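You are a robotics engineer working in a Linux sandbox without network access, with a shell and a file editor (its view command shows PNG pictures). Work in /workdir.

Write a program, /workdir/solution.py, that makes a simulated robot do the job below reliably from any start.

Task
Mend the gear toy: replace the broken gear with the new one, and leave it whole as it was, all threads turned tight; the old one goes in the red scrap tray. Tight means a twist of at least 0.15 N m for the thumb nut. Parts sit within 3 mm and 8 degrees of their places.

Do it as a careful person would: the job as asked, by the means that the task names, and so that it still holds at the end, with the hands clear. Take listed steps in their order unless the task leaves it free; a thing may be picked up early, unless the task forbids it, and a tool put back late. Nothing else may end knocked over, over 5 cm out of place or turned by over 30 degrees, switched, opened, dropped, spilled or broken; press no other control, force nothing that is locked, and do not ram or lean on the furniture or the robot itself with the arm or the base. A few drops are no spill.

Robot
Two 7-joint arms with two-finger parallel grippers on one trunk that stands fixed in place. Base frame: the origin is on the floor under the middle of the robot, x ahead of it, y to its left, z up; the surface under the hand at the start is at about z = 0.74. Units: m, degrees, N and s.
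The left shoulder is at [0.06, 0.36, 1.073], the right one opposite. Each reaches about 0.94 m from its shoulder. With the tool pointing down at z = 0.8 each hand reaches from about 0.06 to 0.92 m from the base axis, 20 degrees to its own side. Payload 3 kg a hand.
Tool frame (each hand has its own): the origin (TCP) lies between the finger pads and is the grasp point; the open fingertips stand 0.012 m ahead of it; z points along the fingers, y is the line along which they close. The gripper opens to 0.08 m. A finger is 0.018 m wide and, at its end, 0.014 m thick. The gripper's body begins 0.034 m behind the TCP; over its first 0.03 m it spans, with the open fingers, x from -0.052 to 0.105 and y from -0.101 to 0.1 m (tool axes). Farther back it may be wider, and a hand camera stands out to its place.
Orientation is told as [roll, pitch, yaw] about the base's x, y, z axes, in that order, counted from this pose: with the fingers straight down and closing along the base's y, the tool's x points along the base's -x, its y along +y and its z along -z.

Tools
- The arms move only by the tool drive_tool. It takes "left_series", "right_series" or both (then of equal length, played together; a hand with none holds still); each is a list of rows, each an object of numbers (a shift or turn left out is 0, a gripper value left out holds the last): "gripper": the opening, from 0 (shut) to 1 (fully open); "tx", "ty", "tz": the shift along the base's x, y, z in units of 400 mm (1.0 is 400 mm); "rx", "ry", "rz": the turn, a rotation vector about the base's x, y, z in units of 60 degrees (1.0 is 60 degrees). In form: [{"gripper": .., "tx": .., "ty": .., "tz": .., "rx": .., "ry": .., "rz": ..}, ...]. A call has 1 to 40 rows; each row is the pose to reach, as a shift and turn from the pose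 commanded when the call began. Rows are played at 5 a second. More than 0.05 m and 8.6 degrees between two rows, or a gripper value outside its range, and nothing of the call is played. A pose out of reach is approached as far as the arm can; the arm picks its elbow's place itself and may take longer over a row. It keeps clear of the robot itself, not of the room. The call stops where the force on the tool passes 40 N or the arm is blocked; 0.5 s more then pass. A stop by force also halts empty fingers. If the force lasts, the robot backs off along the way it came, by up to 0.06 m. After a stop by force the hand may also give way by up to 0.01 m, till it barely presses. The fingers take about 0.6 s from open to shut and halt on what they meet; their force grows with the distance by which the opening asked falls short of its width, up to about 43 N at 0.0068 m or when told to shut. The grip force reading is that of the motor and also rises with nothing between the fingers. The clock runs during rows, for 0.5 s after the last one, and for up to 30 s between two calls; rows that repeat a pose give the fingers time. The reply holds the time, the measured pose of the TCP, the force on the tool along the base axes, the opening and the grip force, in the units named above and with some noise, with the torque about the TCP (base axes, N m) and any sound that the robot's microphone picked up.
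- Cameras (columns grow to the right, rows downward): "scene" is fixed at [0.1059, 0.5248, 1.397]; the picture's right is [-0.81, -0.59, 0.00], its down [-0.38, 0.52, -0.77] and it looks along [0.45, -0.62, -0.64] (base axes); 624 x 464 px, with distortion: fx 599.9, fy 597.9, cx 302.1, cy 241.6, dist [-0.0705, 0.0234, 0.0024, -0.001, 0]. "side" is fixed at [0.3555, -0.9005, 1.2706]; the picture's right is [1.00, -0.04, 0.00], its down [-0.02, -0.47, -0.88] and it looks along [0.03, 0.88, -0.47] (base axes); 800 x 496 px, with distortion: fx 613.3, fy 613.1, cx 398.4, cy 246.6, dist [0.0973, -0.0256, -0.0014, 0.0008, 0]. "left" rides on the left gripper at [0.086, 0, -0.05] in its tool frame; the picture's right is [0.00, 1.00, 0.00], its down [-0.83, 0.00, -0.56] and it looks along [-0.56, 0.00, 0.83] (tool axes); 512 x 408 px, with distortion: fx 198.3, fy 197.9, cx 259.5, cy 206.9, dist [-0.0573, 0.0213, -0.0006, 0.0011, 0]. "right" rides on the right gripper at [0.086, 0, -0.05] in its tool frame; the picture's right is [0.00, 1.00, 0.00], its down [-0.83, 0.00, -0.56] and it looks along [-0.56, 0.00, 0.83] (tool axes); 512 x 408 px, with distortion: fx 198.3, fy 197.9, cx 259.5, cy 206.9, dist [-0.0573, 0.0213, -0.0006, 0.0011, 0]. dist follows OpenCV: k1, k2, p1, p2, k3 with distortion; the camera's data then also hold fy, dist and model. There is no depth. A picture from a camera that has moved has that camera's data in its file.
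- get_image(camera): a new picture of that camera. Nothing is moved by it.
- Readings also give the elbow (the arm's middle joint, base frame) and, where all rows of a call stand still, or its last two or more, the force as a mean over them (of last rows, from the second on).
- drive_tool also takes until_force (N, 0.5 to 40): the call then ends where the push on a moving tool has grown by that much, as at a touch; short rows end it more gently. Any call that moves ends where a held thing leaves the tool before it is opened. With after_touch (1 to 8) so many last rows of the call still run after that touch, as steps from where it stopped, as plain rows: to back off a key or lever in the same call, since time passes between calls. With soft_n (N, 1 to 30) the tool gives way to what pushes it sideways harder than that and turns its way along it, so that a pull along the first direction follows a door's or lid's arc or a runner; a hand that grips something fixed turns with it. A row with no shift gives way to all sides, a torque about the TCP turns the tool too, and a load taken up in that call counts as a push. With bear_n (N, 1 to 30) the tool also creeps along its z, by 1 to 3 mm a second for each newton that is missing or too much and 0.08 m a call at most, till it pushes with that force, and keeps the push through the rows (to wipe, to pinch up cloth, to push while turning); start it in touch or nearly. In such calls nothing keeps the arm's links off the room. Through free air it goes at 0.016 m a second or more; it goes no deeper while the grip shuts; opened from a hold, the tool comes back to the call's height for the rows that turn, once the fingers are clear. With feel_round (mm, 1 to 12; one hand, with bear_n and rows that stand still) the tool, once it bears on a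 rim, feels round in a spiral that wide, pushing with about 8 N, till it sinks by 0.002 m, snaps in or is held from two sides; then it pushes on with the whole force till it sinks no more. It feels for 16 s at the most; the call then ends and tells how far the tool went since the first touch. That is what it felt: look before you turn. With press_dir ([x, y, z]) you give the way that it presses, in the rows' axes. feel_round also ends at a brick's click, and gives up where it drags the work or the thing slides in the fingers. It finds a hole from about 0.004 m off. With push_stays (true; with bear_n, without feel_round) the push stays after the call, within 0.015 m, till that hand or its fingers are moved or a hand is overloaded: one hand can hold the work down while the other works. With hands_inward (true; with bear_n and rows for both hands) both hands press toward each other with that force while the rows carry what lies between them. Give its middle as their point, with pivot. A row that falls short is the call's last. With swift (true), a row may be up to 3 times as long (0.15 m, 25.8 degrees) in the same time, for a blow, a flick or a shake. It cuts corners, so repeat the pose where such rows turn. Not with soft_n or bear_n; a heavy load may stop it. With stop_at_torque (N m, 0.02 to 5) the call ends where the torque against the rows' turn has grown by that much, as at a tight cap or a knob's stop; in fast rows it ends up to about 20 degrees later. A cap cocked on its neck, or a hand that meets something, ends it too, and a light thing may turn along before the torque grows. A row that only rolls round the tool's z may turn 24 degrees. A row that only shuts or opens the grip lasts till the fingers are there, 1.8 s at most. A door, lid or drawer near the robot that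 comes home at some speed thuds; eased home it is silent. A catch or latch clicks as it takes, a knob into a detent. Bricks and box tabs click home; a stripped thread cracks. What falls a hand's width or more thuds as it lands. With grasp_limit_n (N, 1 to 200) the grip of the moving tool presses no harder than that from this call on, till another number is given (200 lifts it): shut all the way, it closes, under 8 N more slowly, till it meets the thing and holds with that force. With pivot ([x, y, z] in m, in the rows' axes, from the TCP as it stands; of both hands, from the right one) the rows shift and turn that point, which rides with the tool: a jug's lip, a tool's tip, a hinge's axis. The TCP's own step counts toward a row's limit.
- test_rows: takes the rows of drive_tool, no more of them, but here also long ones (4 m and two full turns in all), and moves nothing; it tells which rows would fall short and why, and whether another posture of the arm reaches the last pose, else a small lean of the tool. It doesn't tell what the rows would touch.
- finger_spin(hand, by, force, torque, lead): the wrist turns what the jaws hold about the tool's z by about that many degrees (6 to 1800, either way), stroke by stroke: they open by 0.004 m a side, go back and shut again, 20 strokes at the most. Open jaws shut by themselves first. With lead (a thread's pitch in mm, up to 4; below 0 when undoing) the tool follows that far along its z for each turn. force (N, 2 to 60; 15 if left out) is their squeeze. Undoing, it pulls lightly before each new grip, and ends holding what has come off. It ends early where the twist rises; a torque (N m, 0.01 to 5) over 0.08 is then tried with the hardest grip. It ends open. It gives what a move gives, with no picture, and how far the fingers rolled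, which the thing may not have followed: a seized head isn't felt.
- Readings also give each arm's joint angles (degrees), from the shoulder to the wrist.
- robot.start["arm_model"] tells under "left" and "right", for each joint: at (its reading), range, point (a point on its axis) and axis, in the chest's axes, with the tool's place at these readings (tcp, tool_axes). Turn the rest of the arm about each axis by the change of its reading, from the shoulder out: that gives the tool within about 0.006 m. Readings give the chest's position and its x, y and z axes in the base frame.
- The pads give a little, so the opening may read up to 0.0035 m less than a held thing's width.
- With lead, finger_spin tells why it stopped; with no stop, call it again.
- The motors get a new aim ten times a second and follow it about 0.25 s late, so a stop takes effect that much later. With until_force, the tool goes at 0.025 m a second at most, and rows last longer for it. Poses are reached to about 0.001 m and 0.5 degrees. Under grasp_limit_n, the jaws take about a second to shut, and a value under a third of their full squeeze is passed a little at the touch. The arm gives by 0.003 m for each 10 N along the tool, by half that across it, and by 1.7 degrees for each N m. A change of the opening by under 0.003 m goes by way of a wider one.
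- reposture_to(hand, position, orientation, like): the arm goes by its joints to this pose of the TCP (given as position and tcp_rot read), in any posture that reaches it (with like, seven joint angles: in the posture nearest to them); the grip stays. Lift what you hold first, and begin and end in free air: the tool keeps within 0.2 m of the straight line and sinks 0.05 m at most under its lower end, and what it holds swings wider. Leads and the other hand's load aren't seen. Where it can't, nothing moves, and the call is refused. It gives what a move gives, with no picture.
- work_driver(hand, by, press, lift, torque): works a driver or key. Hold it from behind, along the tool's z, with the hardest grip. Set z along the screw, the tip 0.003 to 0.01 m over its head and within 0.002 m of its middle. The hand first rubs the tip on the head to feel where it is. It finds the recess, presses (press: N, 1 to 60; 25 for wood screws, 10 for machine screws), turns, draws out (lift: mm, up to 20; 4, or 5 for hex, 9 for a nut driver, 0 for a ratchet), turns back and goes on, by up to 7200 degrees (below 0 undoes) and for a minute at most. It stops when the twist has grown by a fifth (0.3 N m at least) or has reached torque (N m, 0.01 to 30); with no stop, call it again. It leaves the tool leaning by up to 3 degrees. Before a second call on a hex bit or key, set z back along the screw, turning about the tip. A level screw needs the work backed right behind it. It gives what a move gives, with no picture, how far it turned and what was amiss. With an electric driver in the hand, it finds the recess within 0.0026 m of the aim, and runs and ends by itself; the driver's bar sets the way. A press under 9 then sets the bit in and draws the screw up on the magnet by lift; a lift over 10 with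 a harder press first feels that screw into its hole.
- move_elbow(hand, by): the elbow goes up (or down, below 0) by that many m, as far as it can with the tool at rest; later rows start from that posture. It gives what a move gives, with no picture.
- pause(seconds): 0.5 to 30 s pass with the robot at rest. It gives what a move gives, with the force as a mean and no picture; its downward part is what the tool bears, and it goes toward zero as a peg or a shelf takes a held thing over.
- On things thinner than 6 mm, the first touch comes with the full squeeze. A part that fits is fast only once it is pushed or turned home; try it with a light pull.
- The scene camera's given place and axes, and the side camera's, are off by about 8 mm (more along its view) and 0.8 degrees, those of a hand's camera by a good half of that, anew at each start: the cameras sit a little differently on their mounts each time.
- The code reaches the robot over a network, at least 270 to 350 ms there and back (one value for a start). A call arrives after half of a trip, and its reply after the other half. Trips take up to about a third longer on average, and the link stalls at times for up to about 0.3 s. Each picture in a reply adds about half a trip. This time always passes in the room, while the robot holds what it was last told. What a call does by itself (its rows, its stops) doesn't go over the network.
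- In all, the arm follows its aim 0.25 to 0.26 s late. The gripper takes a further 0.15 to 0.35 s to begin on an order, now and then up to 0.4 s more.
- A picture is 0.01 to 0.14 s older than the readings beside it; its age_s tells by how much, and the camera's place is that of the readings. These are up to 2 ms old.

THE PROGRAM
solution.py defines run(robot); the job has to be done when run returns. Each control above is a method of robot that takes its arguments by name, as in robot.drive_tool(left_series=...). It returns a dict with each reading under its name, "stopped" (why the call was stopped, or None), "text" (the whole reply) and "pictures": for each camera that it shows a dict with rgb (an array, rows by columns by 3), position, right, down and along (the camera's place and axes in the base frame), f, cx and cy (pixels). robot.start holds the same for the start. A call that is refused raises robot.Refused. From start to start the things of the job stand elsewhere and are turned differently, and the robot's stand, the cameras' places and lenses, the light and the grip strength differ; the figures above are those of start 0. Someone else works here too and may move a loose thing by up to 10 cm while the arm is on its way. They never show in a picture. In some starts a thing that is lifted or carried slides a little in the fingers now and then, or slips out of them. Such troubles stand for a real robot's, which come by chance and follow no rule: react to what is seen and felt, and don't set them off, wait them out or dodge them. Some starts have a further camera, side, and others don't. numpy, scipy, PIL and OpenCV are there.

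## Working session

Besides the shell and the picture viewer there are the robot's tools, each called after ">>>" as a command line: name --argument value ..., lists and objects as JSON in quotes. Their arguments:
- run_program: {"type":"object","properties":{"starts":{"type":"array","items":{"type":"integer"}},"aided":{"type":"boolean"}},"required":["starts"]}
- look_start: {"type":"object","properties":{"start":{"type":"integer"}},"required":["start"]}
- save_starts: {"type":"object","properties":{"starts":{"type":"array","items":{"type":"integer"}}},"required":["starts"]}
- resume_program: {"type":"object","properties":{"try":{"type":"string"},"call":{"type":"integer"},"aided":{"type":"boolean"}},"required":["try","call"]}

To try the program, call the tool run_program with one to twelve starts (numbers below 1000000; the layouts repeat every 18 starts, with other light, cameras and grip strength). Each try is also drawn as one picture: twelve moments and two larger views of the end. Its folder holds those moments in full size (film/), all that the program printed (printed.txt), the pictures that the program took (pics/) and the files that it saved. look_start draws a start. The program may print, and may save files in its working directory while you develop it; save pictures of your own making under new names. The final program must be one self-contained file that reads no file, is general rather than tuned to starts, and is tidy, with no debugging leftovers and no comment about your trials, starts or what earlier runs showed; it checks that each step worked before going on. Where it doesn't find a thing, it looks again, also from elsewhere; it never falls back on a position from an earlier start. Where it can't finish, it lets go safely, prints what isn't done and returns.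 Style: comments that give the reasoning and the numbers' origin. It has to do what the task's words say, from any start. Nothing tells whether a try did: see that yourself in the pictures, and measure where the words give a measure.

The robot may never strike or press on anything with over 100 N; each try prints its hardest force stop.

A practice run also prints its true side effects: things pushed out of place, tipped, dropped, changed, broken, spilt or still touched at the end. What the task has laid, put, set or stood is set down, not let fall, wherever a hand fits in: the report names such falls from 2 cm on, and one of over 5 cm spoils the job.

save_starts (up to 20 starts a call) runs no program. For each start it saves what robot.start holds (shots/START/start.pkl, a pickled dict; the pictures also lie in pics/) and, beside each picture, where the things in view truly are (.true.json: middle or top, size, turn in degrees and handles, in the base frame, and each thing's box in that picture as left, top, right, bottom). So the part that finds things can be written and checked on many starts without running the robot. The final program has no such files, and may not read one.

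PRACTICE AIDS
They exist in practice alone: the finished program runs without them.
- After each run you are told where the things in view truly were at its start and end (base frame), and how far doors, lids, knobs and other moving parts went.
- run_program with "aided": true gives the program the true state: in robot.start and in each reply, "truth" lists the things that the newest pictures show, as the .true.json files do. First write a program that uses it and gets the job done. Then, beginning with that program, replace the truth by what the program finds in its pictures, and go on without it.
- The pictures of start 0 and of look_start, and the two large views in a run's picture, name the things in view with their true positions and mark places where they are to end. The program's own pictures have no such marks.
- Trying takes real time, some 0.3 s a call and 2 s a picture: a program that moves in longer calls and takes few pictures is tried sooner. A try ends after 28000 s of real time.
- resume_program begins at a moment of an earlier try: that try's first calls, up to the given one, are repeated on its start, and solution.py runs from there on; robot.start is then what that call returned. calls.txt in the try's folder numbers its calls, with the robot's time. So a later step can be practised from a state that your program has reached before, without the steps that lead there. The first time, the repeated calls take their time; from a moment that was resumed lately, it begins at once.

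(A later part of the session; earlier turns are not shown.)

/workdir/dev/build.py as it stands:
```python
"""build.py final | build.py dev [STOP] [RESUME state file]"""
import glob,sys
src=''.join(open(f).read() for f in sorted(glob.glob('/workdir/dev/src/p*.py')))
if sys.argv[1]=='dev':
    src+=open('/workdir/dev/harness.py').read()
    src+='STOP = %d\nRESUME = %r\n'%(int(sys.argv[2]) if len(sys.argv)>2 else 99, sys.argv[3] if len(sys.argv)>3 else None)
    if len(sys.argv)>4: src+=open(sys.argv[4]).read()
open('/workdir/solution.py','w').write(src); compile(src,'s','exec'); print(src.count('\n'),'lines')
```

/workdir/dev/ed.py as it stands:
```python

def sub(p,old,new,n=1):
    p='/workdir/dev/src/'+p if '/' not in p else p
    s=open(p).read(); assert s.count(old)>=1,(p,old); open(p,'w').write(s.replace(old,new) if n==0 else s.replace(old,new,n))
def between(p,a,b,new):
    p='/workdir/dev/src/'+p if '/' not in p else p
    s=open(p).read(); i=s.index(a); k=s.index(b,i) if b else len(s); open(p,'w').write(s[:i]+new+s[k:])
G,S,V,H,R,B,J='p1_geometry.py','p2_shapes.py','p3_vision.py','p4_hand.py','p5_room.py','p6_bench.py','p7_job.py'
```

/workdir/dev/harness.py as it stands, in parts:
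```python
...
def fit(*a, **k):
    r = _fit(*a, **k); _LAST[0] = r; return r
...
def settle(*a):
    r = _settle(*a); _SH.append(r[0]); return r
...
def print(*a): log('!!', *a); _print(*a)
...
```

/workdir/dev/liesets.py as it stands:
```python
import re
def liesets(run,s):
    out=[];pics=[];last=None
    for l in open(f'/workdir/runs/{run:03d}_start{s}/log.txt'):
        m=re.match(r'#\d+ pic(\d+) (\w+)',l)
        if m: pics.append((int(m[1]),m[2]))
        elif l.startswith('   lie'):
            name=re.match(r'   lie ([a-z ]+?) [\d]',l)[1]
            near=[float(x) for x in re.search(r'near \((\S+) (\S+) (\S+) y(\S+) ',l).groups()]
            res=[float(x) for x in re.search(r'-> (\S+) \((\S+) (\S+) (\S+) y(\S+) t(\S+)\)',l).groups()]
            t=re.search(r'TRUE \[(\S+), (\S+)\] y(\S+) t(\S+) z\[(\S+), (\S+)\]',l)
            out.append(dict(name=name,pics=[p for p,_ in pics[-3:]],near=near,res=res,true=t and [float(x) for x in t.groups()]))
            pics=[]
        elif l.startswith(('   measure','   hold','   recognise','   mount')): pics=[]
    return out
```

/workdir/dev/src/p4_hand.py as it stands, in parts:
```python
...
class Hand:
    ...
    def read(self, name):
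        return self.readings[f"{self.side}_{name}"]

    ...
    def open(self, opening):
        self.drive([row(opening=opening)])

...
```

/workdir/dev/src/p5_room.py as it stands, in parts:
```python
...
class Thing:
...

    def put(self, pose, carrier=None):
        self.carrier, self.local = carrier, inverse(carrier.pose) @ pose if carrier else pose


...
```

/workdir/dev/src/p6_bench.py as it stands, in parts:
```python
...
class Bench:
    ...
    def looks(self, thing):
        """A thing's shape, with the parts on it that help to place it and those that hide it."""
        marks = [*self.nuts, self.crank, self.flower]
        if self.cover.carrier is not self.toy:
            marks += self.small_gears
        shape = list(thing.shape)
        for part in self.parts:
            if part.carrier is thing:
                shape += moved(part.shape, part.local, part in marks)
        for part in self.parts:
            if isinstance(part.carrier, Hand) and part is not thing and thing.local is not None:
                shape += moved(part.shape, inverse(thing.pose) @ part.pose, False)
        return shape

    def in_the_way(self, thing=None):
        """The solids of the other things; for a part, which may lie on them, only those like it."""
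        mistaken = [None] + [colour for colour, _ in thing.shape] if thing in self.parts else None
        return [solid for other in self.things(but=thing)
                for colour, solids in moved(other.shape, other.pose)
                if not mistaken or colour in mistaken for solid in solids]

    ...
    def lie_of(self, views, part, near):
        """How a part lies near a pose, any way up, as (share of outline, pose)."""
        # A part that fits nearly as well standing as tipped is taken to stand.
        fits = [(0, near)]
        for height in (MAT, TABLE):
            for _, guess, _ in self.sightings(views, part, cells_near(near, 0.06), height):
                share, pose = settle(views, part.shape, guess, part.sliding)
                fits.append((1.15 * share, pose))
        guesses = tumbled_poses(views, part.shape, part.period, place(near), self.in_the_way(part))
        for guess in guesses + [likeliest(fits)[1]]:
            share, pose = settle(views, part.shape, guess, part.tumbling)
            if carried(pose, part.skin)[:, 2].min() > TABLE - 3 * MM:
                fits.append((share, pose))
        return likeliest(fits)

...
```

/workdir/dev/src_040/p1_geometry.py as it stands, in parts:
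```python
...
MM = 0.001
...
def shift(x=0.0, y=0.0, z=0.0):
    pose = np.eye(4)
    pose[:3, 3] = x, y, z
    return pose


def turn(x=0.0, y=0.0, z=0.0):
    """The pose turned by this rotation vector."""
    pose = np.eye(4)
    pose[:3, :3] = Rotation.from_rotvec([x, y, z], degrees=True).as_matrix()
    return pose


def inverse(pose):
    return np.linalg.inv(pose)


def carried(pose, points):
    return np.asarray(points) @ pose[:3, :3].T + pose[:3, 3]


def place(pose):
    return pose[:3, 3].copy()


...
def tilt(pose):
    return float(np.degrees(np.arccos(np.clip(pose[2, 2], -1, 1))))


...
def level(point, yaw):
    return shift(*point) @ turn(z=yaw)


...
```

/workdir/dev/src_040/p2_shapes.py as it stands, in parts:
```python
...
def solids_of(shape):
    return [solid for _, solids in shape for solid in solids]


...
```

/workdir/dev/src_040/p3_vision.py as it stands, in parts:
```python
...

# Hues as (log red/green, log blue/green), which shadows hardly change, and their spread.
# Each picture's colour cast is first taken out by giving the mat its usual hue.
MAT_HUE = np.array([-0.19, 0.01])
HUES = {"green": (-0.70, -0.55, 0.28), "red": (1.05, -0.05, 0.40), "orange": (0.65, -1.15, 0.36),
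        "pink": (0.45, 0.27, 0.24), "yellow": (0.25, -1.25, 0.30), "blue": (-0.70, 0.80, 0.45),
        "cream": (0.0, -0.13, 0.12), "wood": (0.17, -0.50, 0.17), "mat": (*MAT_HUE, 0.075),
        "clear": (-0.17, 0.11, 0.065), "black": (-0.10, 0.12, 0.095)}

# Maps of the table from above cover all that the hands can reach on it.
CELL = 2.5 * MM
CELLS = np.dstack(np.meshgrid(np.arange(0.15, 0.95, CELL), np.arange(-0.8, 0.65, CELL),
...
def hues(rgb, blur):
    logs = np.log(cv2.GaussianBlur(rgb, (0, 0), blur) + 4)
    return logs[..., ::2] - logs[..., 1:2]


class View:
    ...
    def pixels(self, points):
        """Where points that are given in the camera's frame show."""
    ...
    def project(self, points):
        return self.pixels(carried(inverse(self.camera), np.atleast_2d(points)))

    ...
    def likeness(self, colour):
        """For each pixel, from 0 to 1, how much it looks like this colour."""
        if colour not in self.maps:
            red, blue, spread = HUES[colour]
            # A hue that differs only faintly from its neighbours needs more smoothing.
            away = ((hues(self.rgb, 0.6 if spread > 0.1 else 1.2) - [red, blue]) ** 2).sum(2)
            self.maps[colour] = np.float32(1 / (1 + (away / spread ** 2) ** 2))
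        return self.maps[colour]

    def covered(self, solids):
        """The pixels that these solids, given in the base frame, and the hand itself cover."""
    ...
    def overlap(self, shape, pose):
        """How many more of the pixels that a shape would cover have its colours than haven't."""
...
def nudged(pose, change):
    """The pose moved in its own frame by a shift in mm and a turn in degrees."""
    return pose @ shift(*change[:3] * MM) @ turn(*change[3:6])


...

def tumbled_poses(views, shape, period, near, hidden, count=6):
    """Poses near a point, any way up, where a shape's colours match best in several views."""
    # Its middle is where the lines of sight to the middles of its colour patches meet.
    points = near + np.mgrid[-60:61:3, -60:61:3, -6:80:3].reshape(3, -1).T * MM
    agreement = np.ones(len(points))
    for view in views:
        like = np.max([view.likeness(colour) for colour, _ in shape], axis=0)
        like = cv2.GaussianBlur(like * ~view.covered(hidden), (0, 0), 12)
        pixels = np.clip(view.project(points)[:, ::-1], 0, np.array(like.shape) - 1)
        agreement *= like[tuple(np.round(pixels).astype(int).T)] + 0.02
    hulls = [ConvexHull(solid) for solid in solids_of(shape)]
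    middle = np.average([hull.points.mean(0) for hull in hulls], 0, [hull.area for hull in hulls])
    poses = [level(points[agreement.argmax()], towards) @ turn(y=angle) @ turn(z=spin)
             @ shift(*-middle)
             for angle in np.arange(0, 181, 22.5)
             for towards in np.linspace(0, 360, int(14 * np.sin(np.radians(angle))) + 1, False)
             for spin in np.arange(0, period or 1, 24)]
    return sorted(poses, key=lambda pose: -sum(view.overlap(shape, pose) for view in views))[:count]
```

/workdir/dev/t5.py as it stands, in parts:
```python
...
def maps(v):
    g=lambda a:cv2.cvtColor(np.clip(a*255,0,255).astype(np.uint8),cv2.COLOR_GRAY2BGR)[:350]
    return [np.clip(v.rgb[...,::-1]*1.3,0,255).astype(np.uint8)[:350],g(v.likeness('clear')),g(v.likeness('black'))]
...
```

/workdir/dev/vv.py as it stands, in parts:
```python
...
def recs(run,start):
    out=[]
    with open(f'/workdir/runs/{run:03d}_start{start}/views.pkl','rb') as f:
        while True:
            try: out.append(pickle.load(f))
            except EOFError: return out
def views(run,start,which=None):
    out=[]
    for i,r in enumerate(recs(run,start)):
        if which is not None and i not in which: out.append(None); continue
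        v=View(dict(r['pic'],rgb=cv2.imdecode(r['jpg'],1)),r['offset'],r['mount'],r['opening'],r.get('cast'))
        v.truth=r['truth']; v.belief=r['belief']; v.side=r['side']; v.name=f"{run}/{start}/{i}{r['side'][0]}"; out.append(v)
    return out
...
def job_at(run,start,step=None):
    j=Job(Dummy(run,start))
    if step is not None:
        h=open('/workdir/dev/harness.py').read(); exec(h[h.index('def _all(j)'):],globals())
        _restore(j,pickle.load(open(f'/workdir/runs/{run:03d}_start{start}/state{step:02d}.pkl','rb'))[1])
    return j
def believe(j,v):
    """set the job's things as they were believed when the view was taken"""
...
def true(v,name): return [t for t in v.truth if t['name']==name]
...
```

```bash
cd /workdir; cat > /tmp/a.py <<'EOF'
exec(open('/workdir/dev/vv.py').read())
runs=[(40,s) for s in (0,3,4,6,10,11,12,13,17)]+[(39,s) for s in (1,2,5,9)]+[(38,15)]
ST={}
j=job_at(40,0)
names={'flower wheel':j.flower,'crank':j.crank,'broken gear':j.old_gear,'thumb nut':j.nuts[0]}
for run,s in runs:
    R_=recs(run,s); n=len(R_); which=[i for i in range(8,min(n,60))]
    for v in views(run,s,which):
        if not v or not v.truth: continue
        for (nm,i),(T,c) in v.belief.items():
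            if nm not in names or tilt(T)>1: continue
            tr=[t for t in true(v,nm) if t['tilt']<2 and abs(t['foot_top_z'][0]-T[2,3])<0.003 and np.linalg.norm(np.array(t['centre'][:2])-place(T)[:2])<(0.02 if nm=='crank' else 0.003)]
            if not tr or np.linalg.norm(place(v.camera)-place(T))>0.2: continue
            if nm=='broken gear' and any(k[0]=='cover' and b[1]=='toy' for k,b in v.belief.items()): continue
            sh=names[nm].shape
            T2,share=fit([v],sh,T,(2,2,0,0,0,2),(3,2))
            if share<0.3: continue
            tc=inverse(v.camera)@T2; ranks=np.zeros(v.rgb.shape[:2],np.uint8)
            for rank,(col,sol) in enumerate(sh,1):
                for so in sol: cv2.fillConvexPoly(ranks,cv2.convexHull(np.round(v.pixels(carried(tc,so))).astype(np.int32)),rank)
            cov=v.covered([]); hh=hues(v.rgb,0.6)
            for rank,(col,_) in enumerate(sh,1):
                m=(cv2.erode(np.uint8(ranks==rank),np.ones((5,5)))>0)&~cov
                if m.sum()>20: ST.setdefault((nm,col),[]).append(hh[m][np.random.randint(0,m.sum(),100)])
for k,P in ST.items():
    n=len(P); P=np.vstack(P); r,b,sp=HUES[k[1]]; like=1/(1+(((P-[r,b])**2).sum(1)/sp**2)**2)
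    print(k,n,np.round(np.percentile(P,[5,25,50,75,95],axis=0).T,2).tolist(),HUES[k[1]],'like %.2f'%like.mean())
EOF
python3 /tmp/a.py
```

```text
('thumb nut', 'black') 260 [[-0.26, -0.17, -0.12, -0.09, 0.1], [-0.06, 0.04, 0.07, 0.1, 0.14]] (-0.1, 0.12, 0.095) like 0.60
('crank', 'red') 81 [[0.45, 0.81, 0.98, 1.09, 1.21], [-0.51, -0.16, -0.05, -0.0, 0.03]] (1.05, -0.05, 0.4) like 0.80
('crank', 'yellow') 81 [[0.13, 0.16, 0.22, 0.35, 0.58], [-1.77, -1.44, -1.23, -1.02, -0.71]] (0.25, -1.25, 0.3) like 0.58
('flower wheel', 'pink') 77 [[0.32, 0.38, 0.41, 0.43, 0.48], [0.2, 0.25, 0.27, 0.28, 0.31]] (0.45, 0.27, 0.24) like 0.97
('flower wheel', 'yellow') 71 [[0.12, 0.15, 0.18, 0.23, 0.3], [-1.44, -1.28, -1.17, -1.04, -0.68]] (0.25, -1.25, 0.3) like 0.78
('broken gear', 'cream') 8 [[-0.07, -0.03, -0.01, 0.02, 0.17], [-0.26, -0.17, -0.14, -0.13, -0.11]] (0.0, -0.13, 0.12) like 0.82
```

```bash
cd /workdir; cat > /tmp/e1.py <<'EOF'
exec(open('/workdir/dev/ed.py').read())
between(V,'# Hues as','# Maps of the table','''# Hues as (log red/green, log blue/green), which shadows hardly change, and their spread.
# Orange and yellow hold so little blue that a sheen changes it a lot: they have two spreads.
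# Each picture's colour cast is first taken out by giving the mat its usual hue.
MAT_HUE = np.array([-0.19, 0.01])
HUES = {"green": (-0.70, -0.55, 0.28), "red": (1.05, -0.05, 0.40), "pink": (0.43, 0.27, 0.24),
        "orange": (0.57, -0.85, 0.22, 0.60), "yellow": (0.22, -1.25, 0.24, 0.38),
        "blue": (-0.70, 0.80, 0.45), "cream": (0.0, -0.13, 0.12), "wood": (0.17, -0.50, 0.17),
        "mat": (*MAT_HUE, 0.075), "clear": (-0.17, 0.11, 0.065), "black": (-0.10, 0.10, 0.095)}

''')
sub(V,'''            red, blue, spread = HUES[colour]
            # A hue that differs only faintly from its neighbours needs more smoothing.
            away = ((hues(self.rgb, 0.6 if spread > 0.1 else 1.2) - [red, blue]) ** 2).sum(2)
            self.maps[colour] = np.float32(1 / (1 + (away / spread ** 2) ** 2))
''','''            red, blue, *spread = HUES[colour]
            # A hue that differs only faintly from its neighbours needs more smoothing.
            away = (hues(self.rgb, 0.6 if spread[0] > 0.1 else 1.2) - [red, blue]) / spread
            self.maps[colour] = np.float32(1 / (1 + (away ** 2).sum(2) ** 2))
''')
EOF
python3 /tmp/e1.py; cat > dev/t12.py <<'EOF'
import sys
exec(open('/workdir/dev/vv.py').read()); exec(open('/workdir/dev/liesets.py').read())
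SETS=[(0,8),(3,8),(3,21),(3,29),(3,39),(3,92),(3,97),(4,8),(4,52),(6,22),(12,26),(12,34),(12,41),(12,84),(13,8),(13,31),(13,41)]
def load(run,s,p):
    d=[d for d in liesets(run,s) if d['pics'][0]==p][0]
    vs=[v for v in views(run,s,d['pics']) if v]
    j=believe(job_at(run,s,1 if os.path.exists(f'/workdir/runs/{run:03d}_start{s}/state01.pkl') else None),vs[-1])
    part=min([q for q in j.parts if q.name==d['name']],key=lambda q:0 if q.local is None else np.linalg.norm(place(q.pose)[:2]*1000-d['near'][:2]))
    return d,vs,j,part,level(np.array(d['near'][:3])/1000,d['near'][3])
if __name__=='__main__':
  for s,p in SETS:
    d,vs,j,part,near=load(40,s,p); t=time.time()
    share,pose=j.lie_of(vs,part,near)
    print(s,p,d['name'][:6],'%.2f'%share,np.round(place(pose)*1000),'t%.0f'%tilt(pose),'true',d['true'][:2],d['true'][3],d['true'][4:],'%.1fs'%(time.time()-t))
EOF
python3 dev/t12.py
```

```text
0 8 new ge 0.76 [ 581. -402.  749.] t19 true [0.584, -0.402] 20.0 [0.739, 0.778] 3.2s
3 8 new ge 0.72 [ 468. -340.  749.] t0 true [0.468, -0.34] 0.0 [0.749, 0.769] 3.8s
3 21 crank 0.66 [ 479. -127.  779.] t94 true [0.501, -0.131] 93.0 [0.745, 0.794] 4.8s
3 29 flower 1.09 [ 459. -451.  749.] t0 true [0.459, -0.453] 0.0 [0.749, 0.787] 3.0s
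3 39 flower 0.57 [ 450. -184.  833.] t139 true [0.441, -0.198] 41.0 [0.771, 0.861] 2.3s
3 92 flower 0.64 [ 429. -224.  837.] t156 true [0.439, -0.228] 24.0 [0.782, 0.851] 2.4s
3 97 flower 0.16 [ 463. -229.  808.] t62 true [0.439, -0.227] 24.0 [0.781, 0.851] 2.2s
4 8 new ge 0.77 [ 397. -242.  749.] t0 true [0.397, -0.242] 0.0 [0.749, 0.769] 2.7s
4 52 crank 0.83 [303.  16. 755.] t42 true [0.325, 0.013] 42.0 [0.733, 0.798] 3.9s
6 22 crank 0.86 [399. 175. 755.] t41 true [0.397, 0.153] 42.0 [0.733, 0.798] 4.1s
12 26 flower 0.67 [ 414. -220.  750.] t32 true [0.411, -0.23] 147.0 [0.734, 0.806] 2.6s
12 34 crank 0.71 [ 430. -104.  777.] t150 true [0.409, -0.104] 149.0 [0.732, 0.794] 3.6s
12 41 crank 0.61 [309. -33. 777.] t164 true [0.293, -0.036] 164.0 [0.732, 0.786] 3.5s
12 84 flower 0.68 [483. -98. 832.] t179 true [0.483, -0.096] 180.0 [0.794, 0.832] 2.2s
13 8 new ge 0.78 [ 594. -359.  749.] t0 true [0.594, -0.359] 0.0 [0.749, 0.769] 3.6s
13 31 crank 0.89 [330. -29. 749.] t0 true [0.334, -0.038] 0.0 [0.749, 0.793] 3.5s
13 41 new ge 0.16 [ 450. -268.  808.] t23 true [0.446, -0.273] 0.0 [0.808, 0.828] 2.8s
```

```bash
cd /workdir; cat > /tmp/a.py <<'EOF'
__name__='x'
exec(open('/workdir/dev/t12.py').read())
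for s,p in ((3,39),(3,97),(12,26),(13,41)):
    d,vs,j,part,near=load(40,s,p); print(s,p,d['true'],d['near'])
    for g in tumbled_poses(vs,part.shape,part.period,place(near),j.in_the_way(part),10):
        sh=part.shape[::-1] if tilt(g)>90 else part.shape
        o0=sum(v.overlap(part.shape,g) for v in vs)
        share,T=settle(vs,sh,g,part.tumbling)
        print('   ',np.round(place(g)*1000),'t%.0f o%.0f'%(tilt(g),o0),'->',np.round(place(T)*1000),'t%.0f'%tilt(T),'%.2f o%.0f'%(share,sum(v.overlap(part.shape,T) for v in vs)))
EOF
python3 /tmp/a.py
```

```text
3 39 [0.441, -0.198, -73.0, 41.0, 0.771, 0.861] [455.1, -190.1, 749.0, -72.0]
    [ 426. -224.  813.] t68 o2341 -> [ 426. -225.  814.] t72 0.10 o2460
    [ 426. -224.  813.] t68 o2164 -> [ 426. -227.  817.] t69 0.10 o990
    [ 426. -224.  813.] t68 o2119 -> [ 433. -205.  801.] t41 0.00 o7846
    [ 449. -199.  836.] t135 o2064 -> [ 444. -197.  842.] t138 0.07 o1689
    [ 449. -199.  836.] t135 o1972 -> [ 453. -199.  840.] t146 0.13 o2672
    [ 423. -224.  821.] t90 o1903 -> [ 427. -216.  810.] t78 0.00 o4664
    [ 423. -224.  821.] t90 o1875 -> [ 426. -225.  812.] t81 0.11 o3334
    [ 423. -224.  821.] t90 o1785 -> [ 426. -222.  819.] t89 0.09 o2986
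    [ 452. -195.  829.] t112 o1767 -> [ 452. -183.  826.] t121 0.18 o3673
    [ 449. -199.  836.] t135 o1759 -> [ 450. -184.  833.] t139 0.63 o5137
3 97 [0.439, -0.227, -41.0, 24.0, 0.781, 0.851] [447.2, -223.7, 749.0, 106.7]
    [ 469. -231.  813.] t68 o2985 -> [ 466. -230.  809.] t65 0.10 o4484
    [ 469. -231.  813.] t68 o2795 -> [ 463. -229.  808.] t62 0.16 o5174
    [ 469. -231.  813.] t68 o2748 -> [ 468. -231.  812.] t64 0.08 o3196
    [ 446. -220.  841.] t158 o2736 -> [ 441. -214.  841.] t158 0.13 o3457
    [ 446. -220.  841.] t157 o2642 -> [ 443. -218.  844.] t158 0.10 o2926
    [ 446. -220.  841.] t158 o2640 -> [ 429. -223.  837.] t156 0.00 o6314
    [ 442. -227.  841.] t158 o2616 -> [ 437. -229.  841.] t164 0.17 o4237
    [ 442. -227.  841.] t157 o2498 -> [ 443. -231.  840.] t151 0.10 o1819
    [ 442. -227.  841.] t158 o2431 -> [ 444. -229.  841.] t166 0.06 o2740
    [ 450. -227.  842.] t180 o2423 -> [ 448. -228.  842.] t178 0.10 o3073
12 26 [0.411, -0.23, 81.0, 147.0, 0.734, 0.806] [409.2, -235.2, 749.0, -67.5]
    [ 408. -236.  787.] t158 o5131 -> [ 407. -242.  785.] t148 0.79 o5697
    [ 408. -244.  782.] t135 o4936 -> [ 407. -242.  785.] t148 0.79 o5697
    [ 416. -236.  787.] t158 o4861 -> [ 407. -242.  785.] t148 0.77 o5699
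    [ 408. -236.  787.] t158 o4725 -> [ 407. -242.  785.] t148 0.79 o5698
    [ 412. -229.  788.] t180 o4652 -> [ 407. -242.  785.] t148 0.79 o5699
    [ 400. -238.  782.] t135 o4487 -> [ 407. -242.  785.] t148 0.79 o5698
    [ 408. -244.  782.] t135 o4457 -> [ 407. -242.  785.] t148 0.79 o5696
    [ 416. -236.  787.] t158 o4425 -> [ 407. -242.  785.] t148 0.77 o5700
    [ 412. -229.  788.] t180 o4383 -> [ 407. -242.  785.] t148 0.79 o5698
    [ 404. -229.  787.] t157 o4377 -> [ 407. -242.  785.] t148 0.79 o5696
13 41 [0.446, -0.273, 2.0, 0.0, 0.808, 0.828] [461.0, -275.9, 749.0, 1.9]
    [ 456. -267.  808.] t23 o1630 -> [ 450. -268.  808.] t23 0.16 o2719
    [ 457. -268.  808.] t23 o1622 -> [ 454. -266.  806.] t30 0.13 o1884
    [ 461. -270.  814.] t112 o1620 -> [ 461. -270.  815.] t113 0.10 o1595
    [ 459. -265.  816.] t157 o1561 -> [ 458. -264.  815.] t147 0.12 o1613
    [ 455. -267.  809.] t45 o1534 -> [ 454. -270.  809.] t50 0.12 o1796
    [ 460. -269.  815.] t135 o1529 -> [ 459. -271.  815.] t138 0.13 o1974
    [ 460. -267.  816.] t158 o1503 -> [ 460. -271.  813.] t145 0.12 o2027
    [ 458. -267.  808.] t0 o1501 -> [ 451. -268.  808.] t22 0.18 o2728
    [ 456. -269.  809.] t45 o1501 -> [ 453. -268.  811.] t42 0.12 o1818
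    [ 461. -267.  815.] t135 o1476 -> [ 459. -268.  816.] t140 0.10 o1782
```

```bash
cd /workdir; cat > /tmp/e1.py <<'EOF'
exec(open('/workdir/dev/ed.py').read())
between(V,'def tumbled_poses(',None,'''def tumbled_poses(views, shape, period, near, hidden, count=6):
    """Poses near a point, any way up, where a shape's colours match best in several views."""
    def overlap(pose):
        return sum(view.overlap(shape, pose @ shift(*-middle)) for view in views)

    hulls = [ConvexHull(solid) for solid in solids_of(shape)]
    middle = np.average([hull.points.mean(0) for hull in hulls], 0, [hull.area for hull in hulls])
    # Its middle is where the lines of sight to the middles of its colour patches meet.
    points = near + np.mgrid[-60:61:3, -60:61:3, -6:100:3].reshape(3, -1).T * MM
    agreement = np.ones(len(points))
    blur = 1200 * np.linalg.norm(np.vstack(solids_of(shape)) - middle, axis=1).mean()  # pixels
    for view in views:
        like = np.max([view.likeness(colour) for colour, _ in shape], axis=0)
        like = cv2.GaussianBlur(like * ~view.covered(hidden), (0, 0), blur)
        pixels = np.clip(view.project(points)[:, ::-1], 0, np.array(like.shape) - 1)
        agreement *= like[tuple(np.round(pixels).astype(int).T)] + 0.02
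    poses = [level(points[agreement.argmax()], towards) @ turn(y=angle) @ turn(z=spin)
             for angle in np.arange(0, 181, 22.5)
             for towards in np.linspace(0, 360, int(14 * np.sin(np.radians(angle))) + 1, False)
             for spin in np.arange(0, period or 1, 24)]
    found = []
    for pose in sorted(poses, key=overlap, reverse=True)[:count]:
        for steps in np.outer((1, 1, 0.5), (5, 5, 5, 12, 12, 12)):
            for change in np.diag(steps):
                pose = max((nudged(pose, way * change) for way in (0, -1, 1)), key=overlap)
        found.append(pose @ shift(*-middle))
    return found

''')
sub(B,'''            share, pose = settle(views, part.shape, guess, part.tumbling)
''','''            share, pose = settle(views, part.shape_at(guess), guess, part.tumbling)
''')
sub(B,'''        shape = list(thing.shape)
''','''        shape = thing.shape_at(np.eye(4) if thing.local is None else thing.pose)
''')
sub(R,'''    def put(self, pose, carrier=None):''','''    def shape_at(self, pose):
        """Its shape with the layers in the order in which they hide each other from above."""
        return self.shape[::-1 if tilt(pose) > 100 else 1]

    def put(self, pose, carrier=None):''')
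EOF
python3 /tmp/e1.py; python3 dev/t12.py
```

```text
0 8 new ge 0.76 [ 581. -402.  749.] t19 true [0.584, -0.402] 20.0 [0.739, 0.778] 3.7s
3 8 new ge 0.72 [ 468. -340.  749.] t0 true [0.468, -0.34] 0.0 [0.749, 0.769] 3.4s
3 21 crank 0.76 [ 479. -127.  779.] t93 true [0.501, -0.131] 93.0 [0.745, 0.794] 3.6s
3 29 flower 1.09 [ 459. -451.  749.] t0 true [0.459, -0.453] 0.0 [0.749, 0.787] 2.6s
3 39 flower 0.79 [ 433. -205.  801.] t41 true [0.441, -0.198] 41.0 [0.771, 0.861] 3.1s
3 92 flower 0.89 [ 445. -229.  798.] t24 true [0.439, -0.228] 24.0 [0.782, 0.851] 3.0s
3 97 flower 0.90 [ 446. -228.  798.] t24 true [0.439, -0.227] 24.0 [0.781, 0.851] 3.2s
4 8 new ge 0.77 [ 397. -242.  749.] t0 true [0.397, -0.242] 0.0 [0.749, 0.769] 3.5s
4 52 crank 0.83 [303.  16. 755.] t42 true [0.325, 0.013] 42.0 [0.733, 0.798] 3.5s
6 22 crank 0.86 [399. 175. 755.] t41 true [0.397, 0.153] 42.0 [0.733, 0.798] 4.0s
12 26 flower 0.79 [ 407. -242.  785.] t148 true [0.411, -0.23] 147.0 [0.734, 0.806] 2.7s
12 34 crank 0.88 [ 430. -104.  777.] t150 true [0.409, -0.104] 149.0 [0.732, 0.794] 3.7s
12 41 crank 0.81 [309. -33. 777.] t163 true [0.293, -0.036] 164.0 [0.732, 0.786] 3.4s
12 84 flower 0.76 [483. -98. 832.] t179 true [0.483, -0.096] 180.0 [0.794, 0.832] 2.5s
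13 8 new ge 0.78 [ 594. -359.  749.] t0 true [0.594, -0.359] 0.0 [0.749, 0.769] 3.5s
13 31 crank 0.89 [330. -29. 749.] t0 true [0.334, -0.038] 0.0 [0.749, 0.793] 3.4s
13 41 new ge 0.84 [ 446. -273.  808.] t1 true [0.446, -0.273] 0.0 [0.808, 0.828] 3.5s
```

```bash
cd /workdir; python3 dev/build.py dev
```

```text
1954 lines
```

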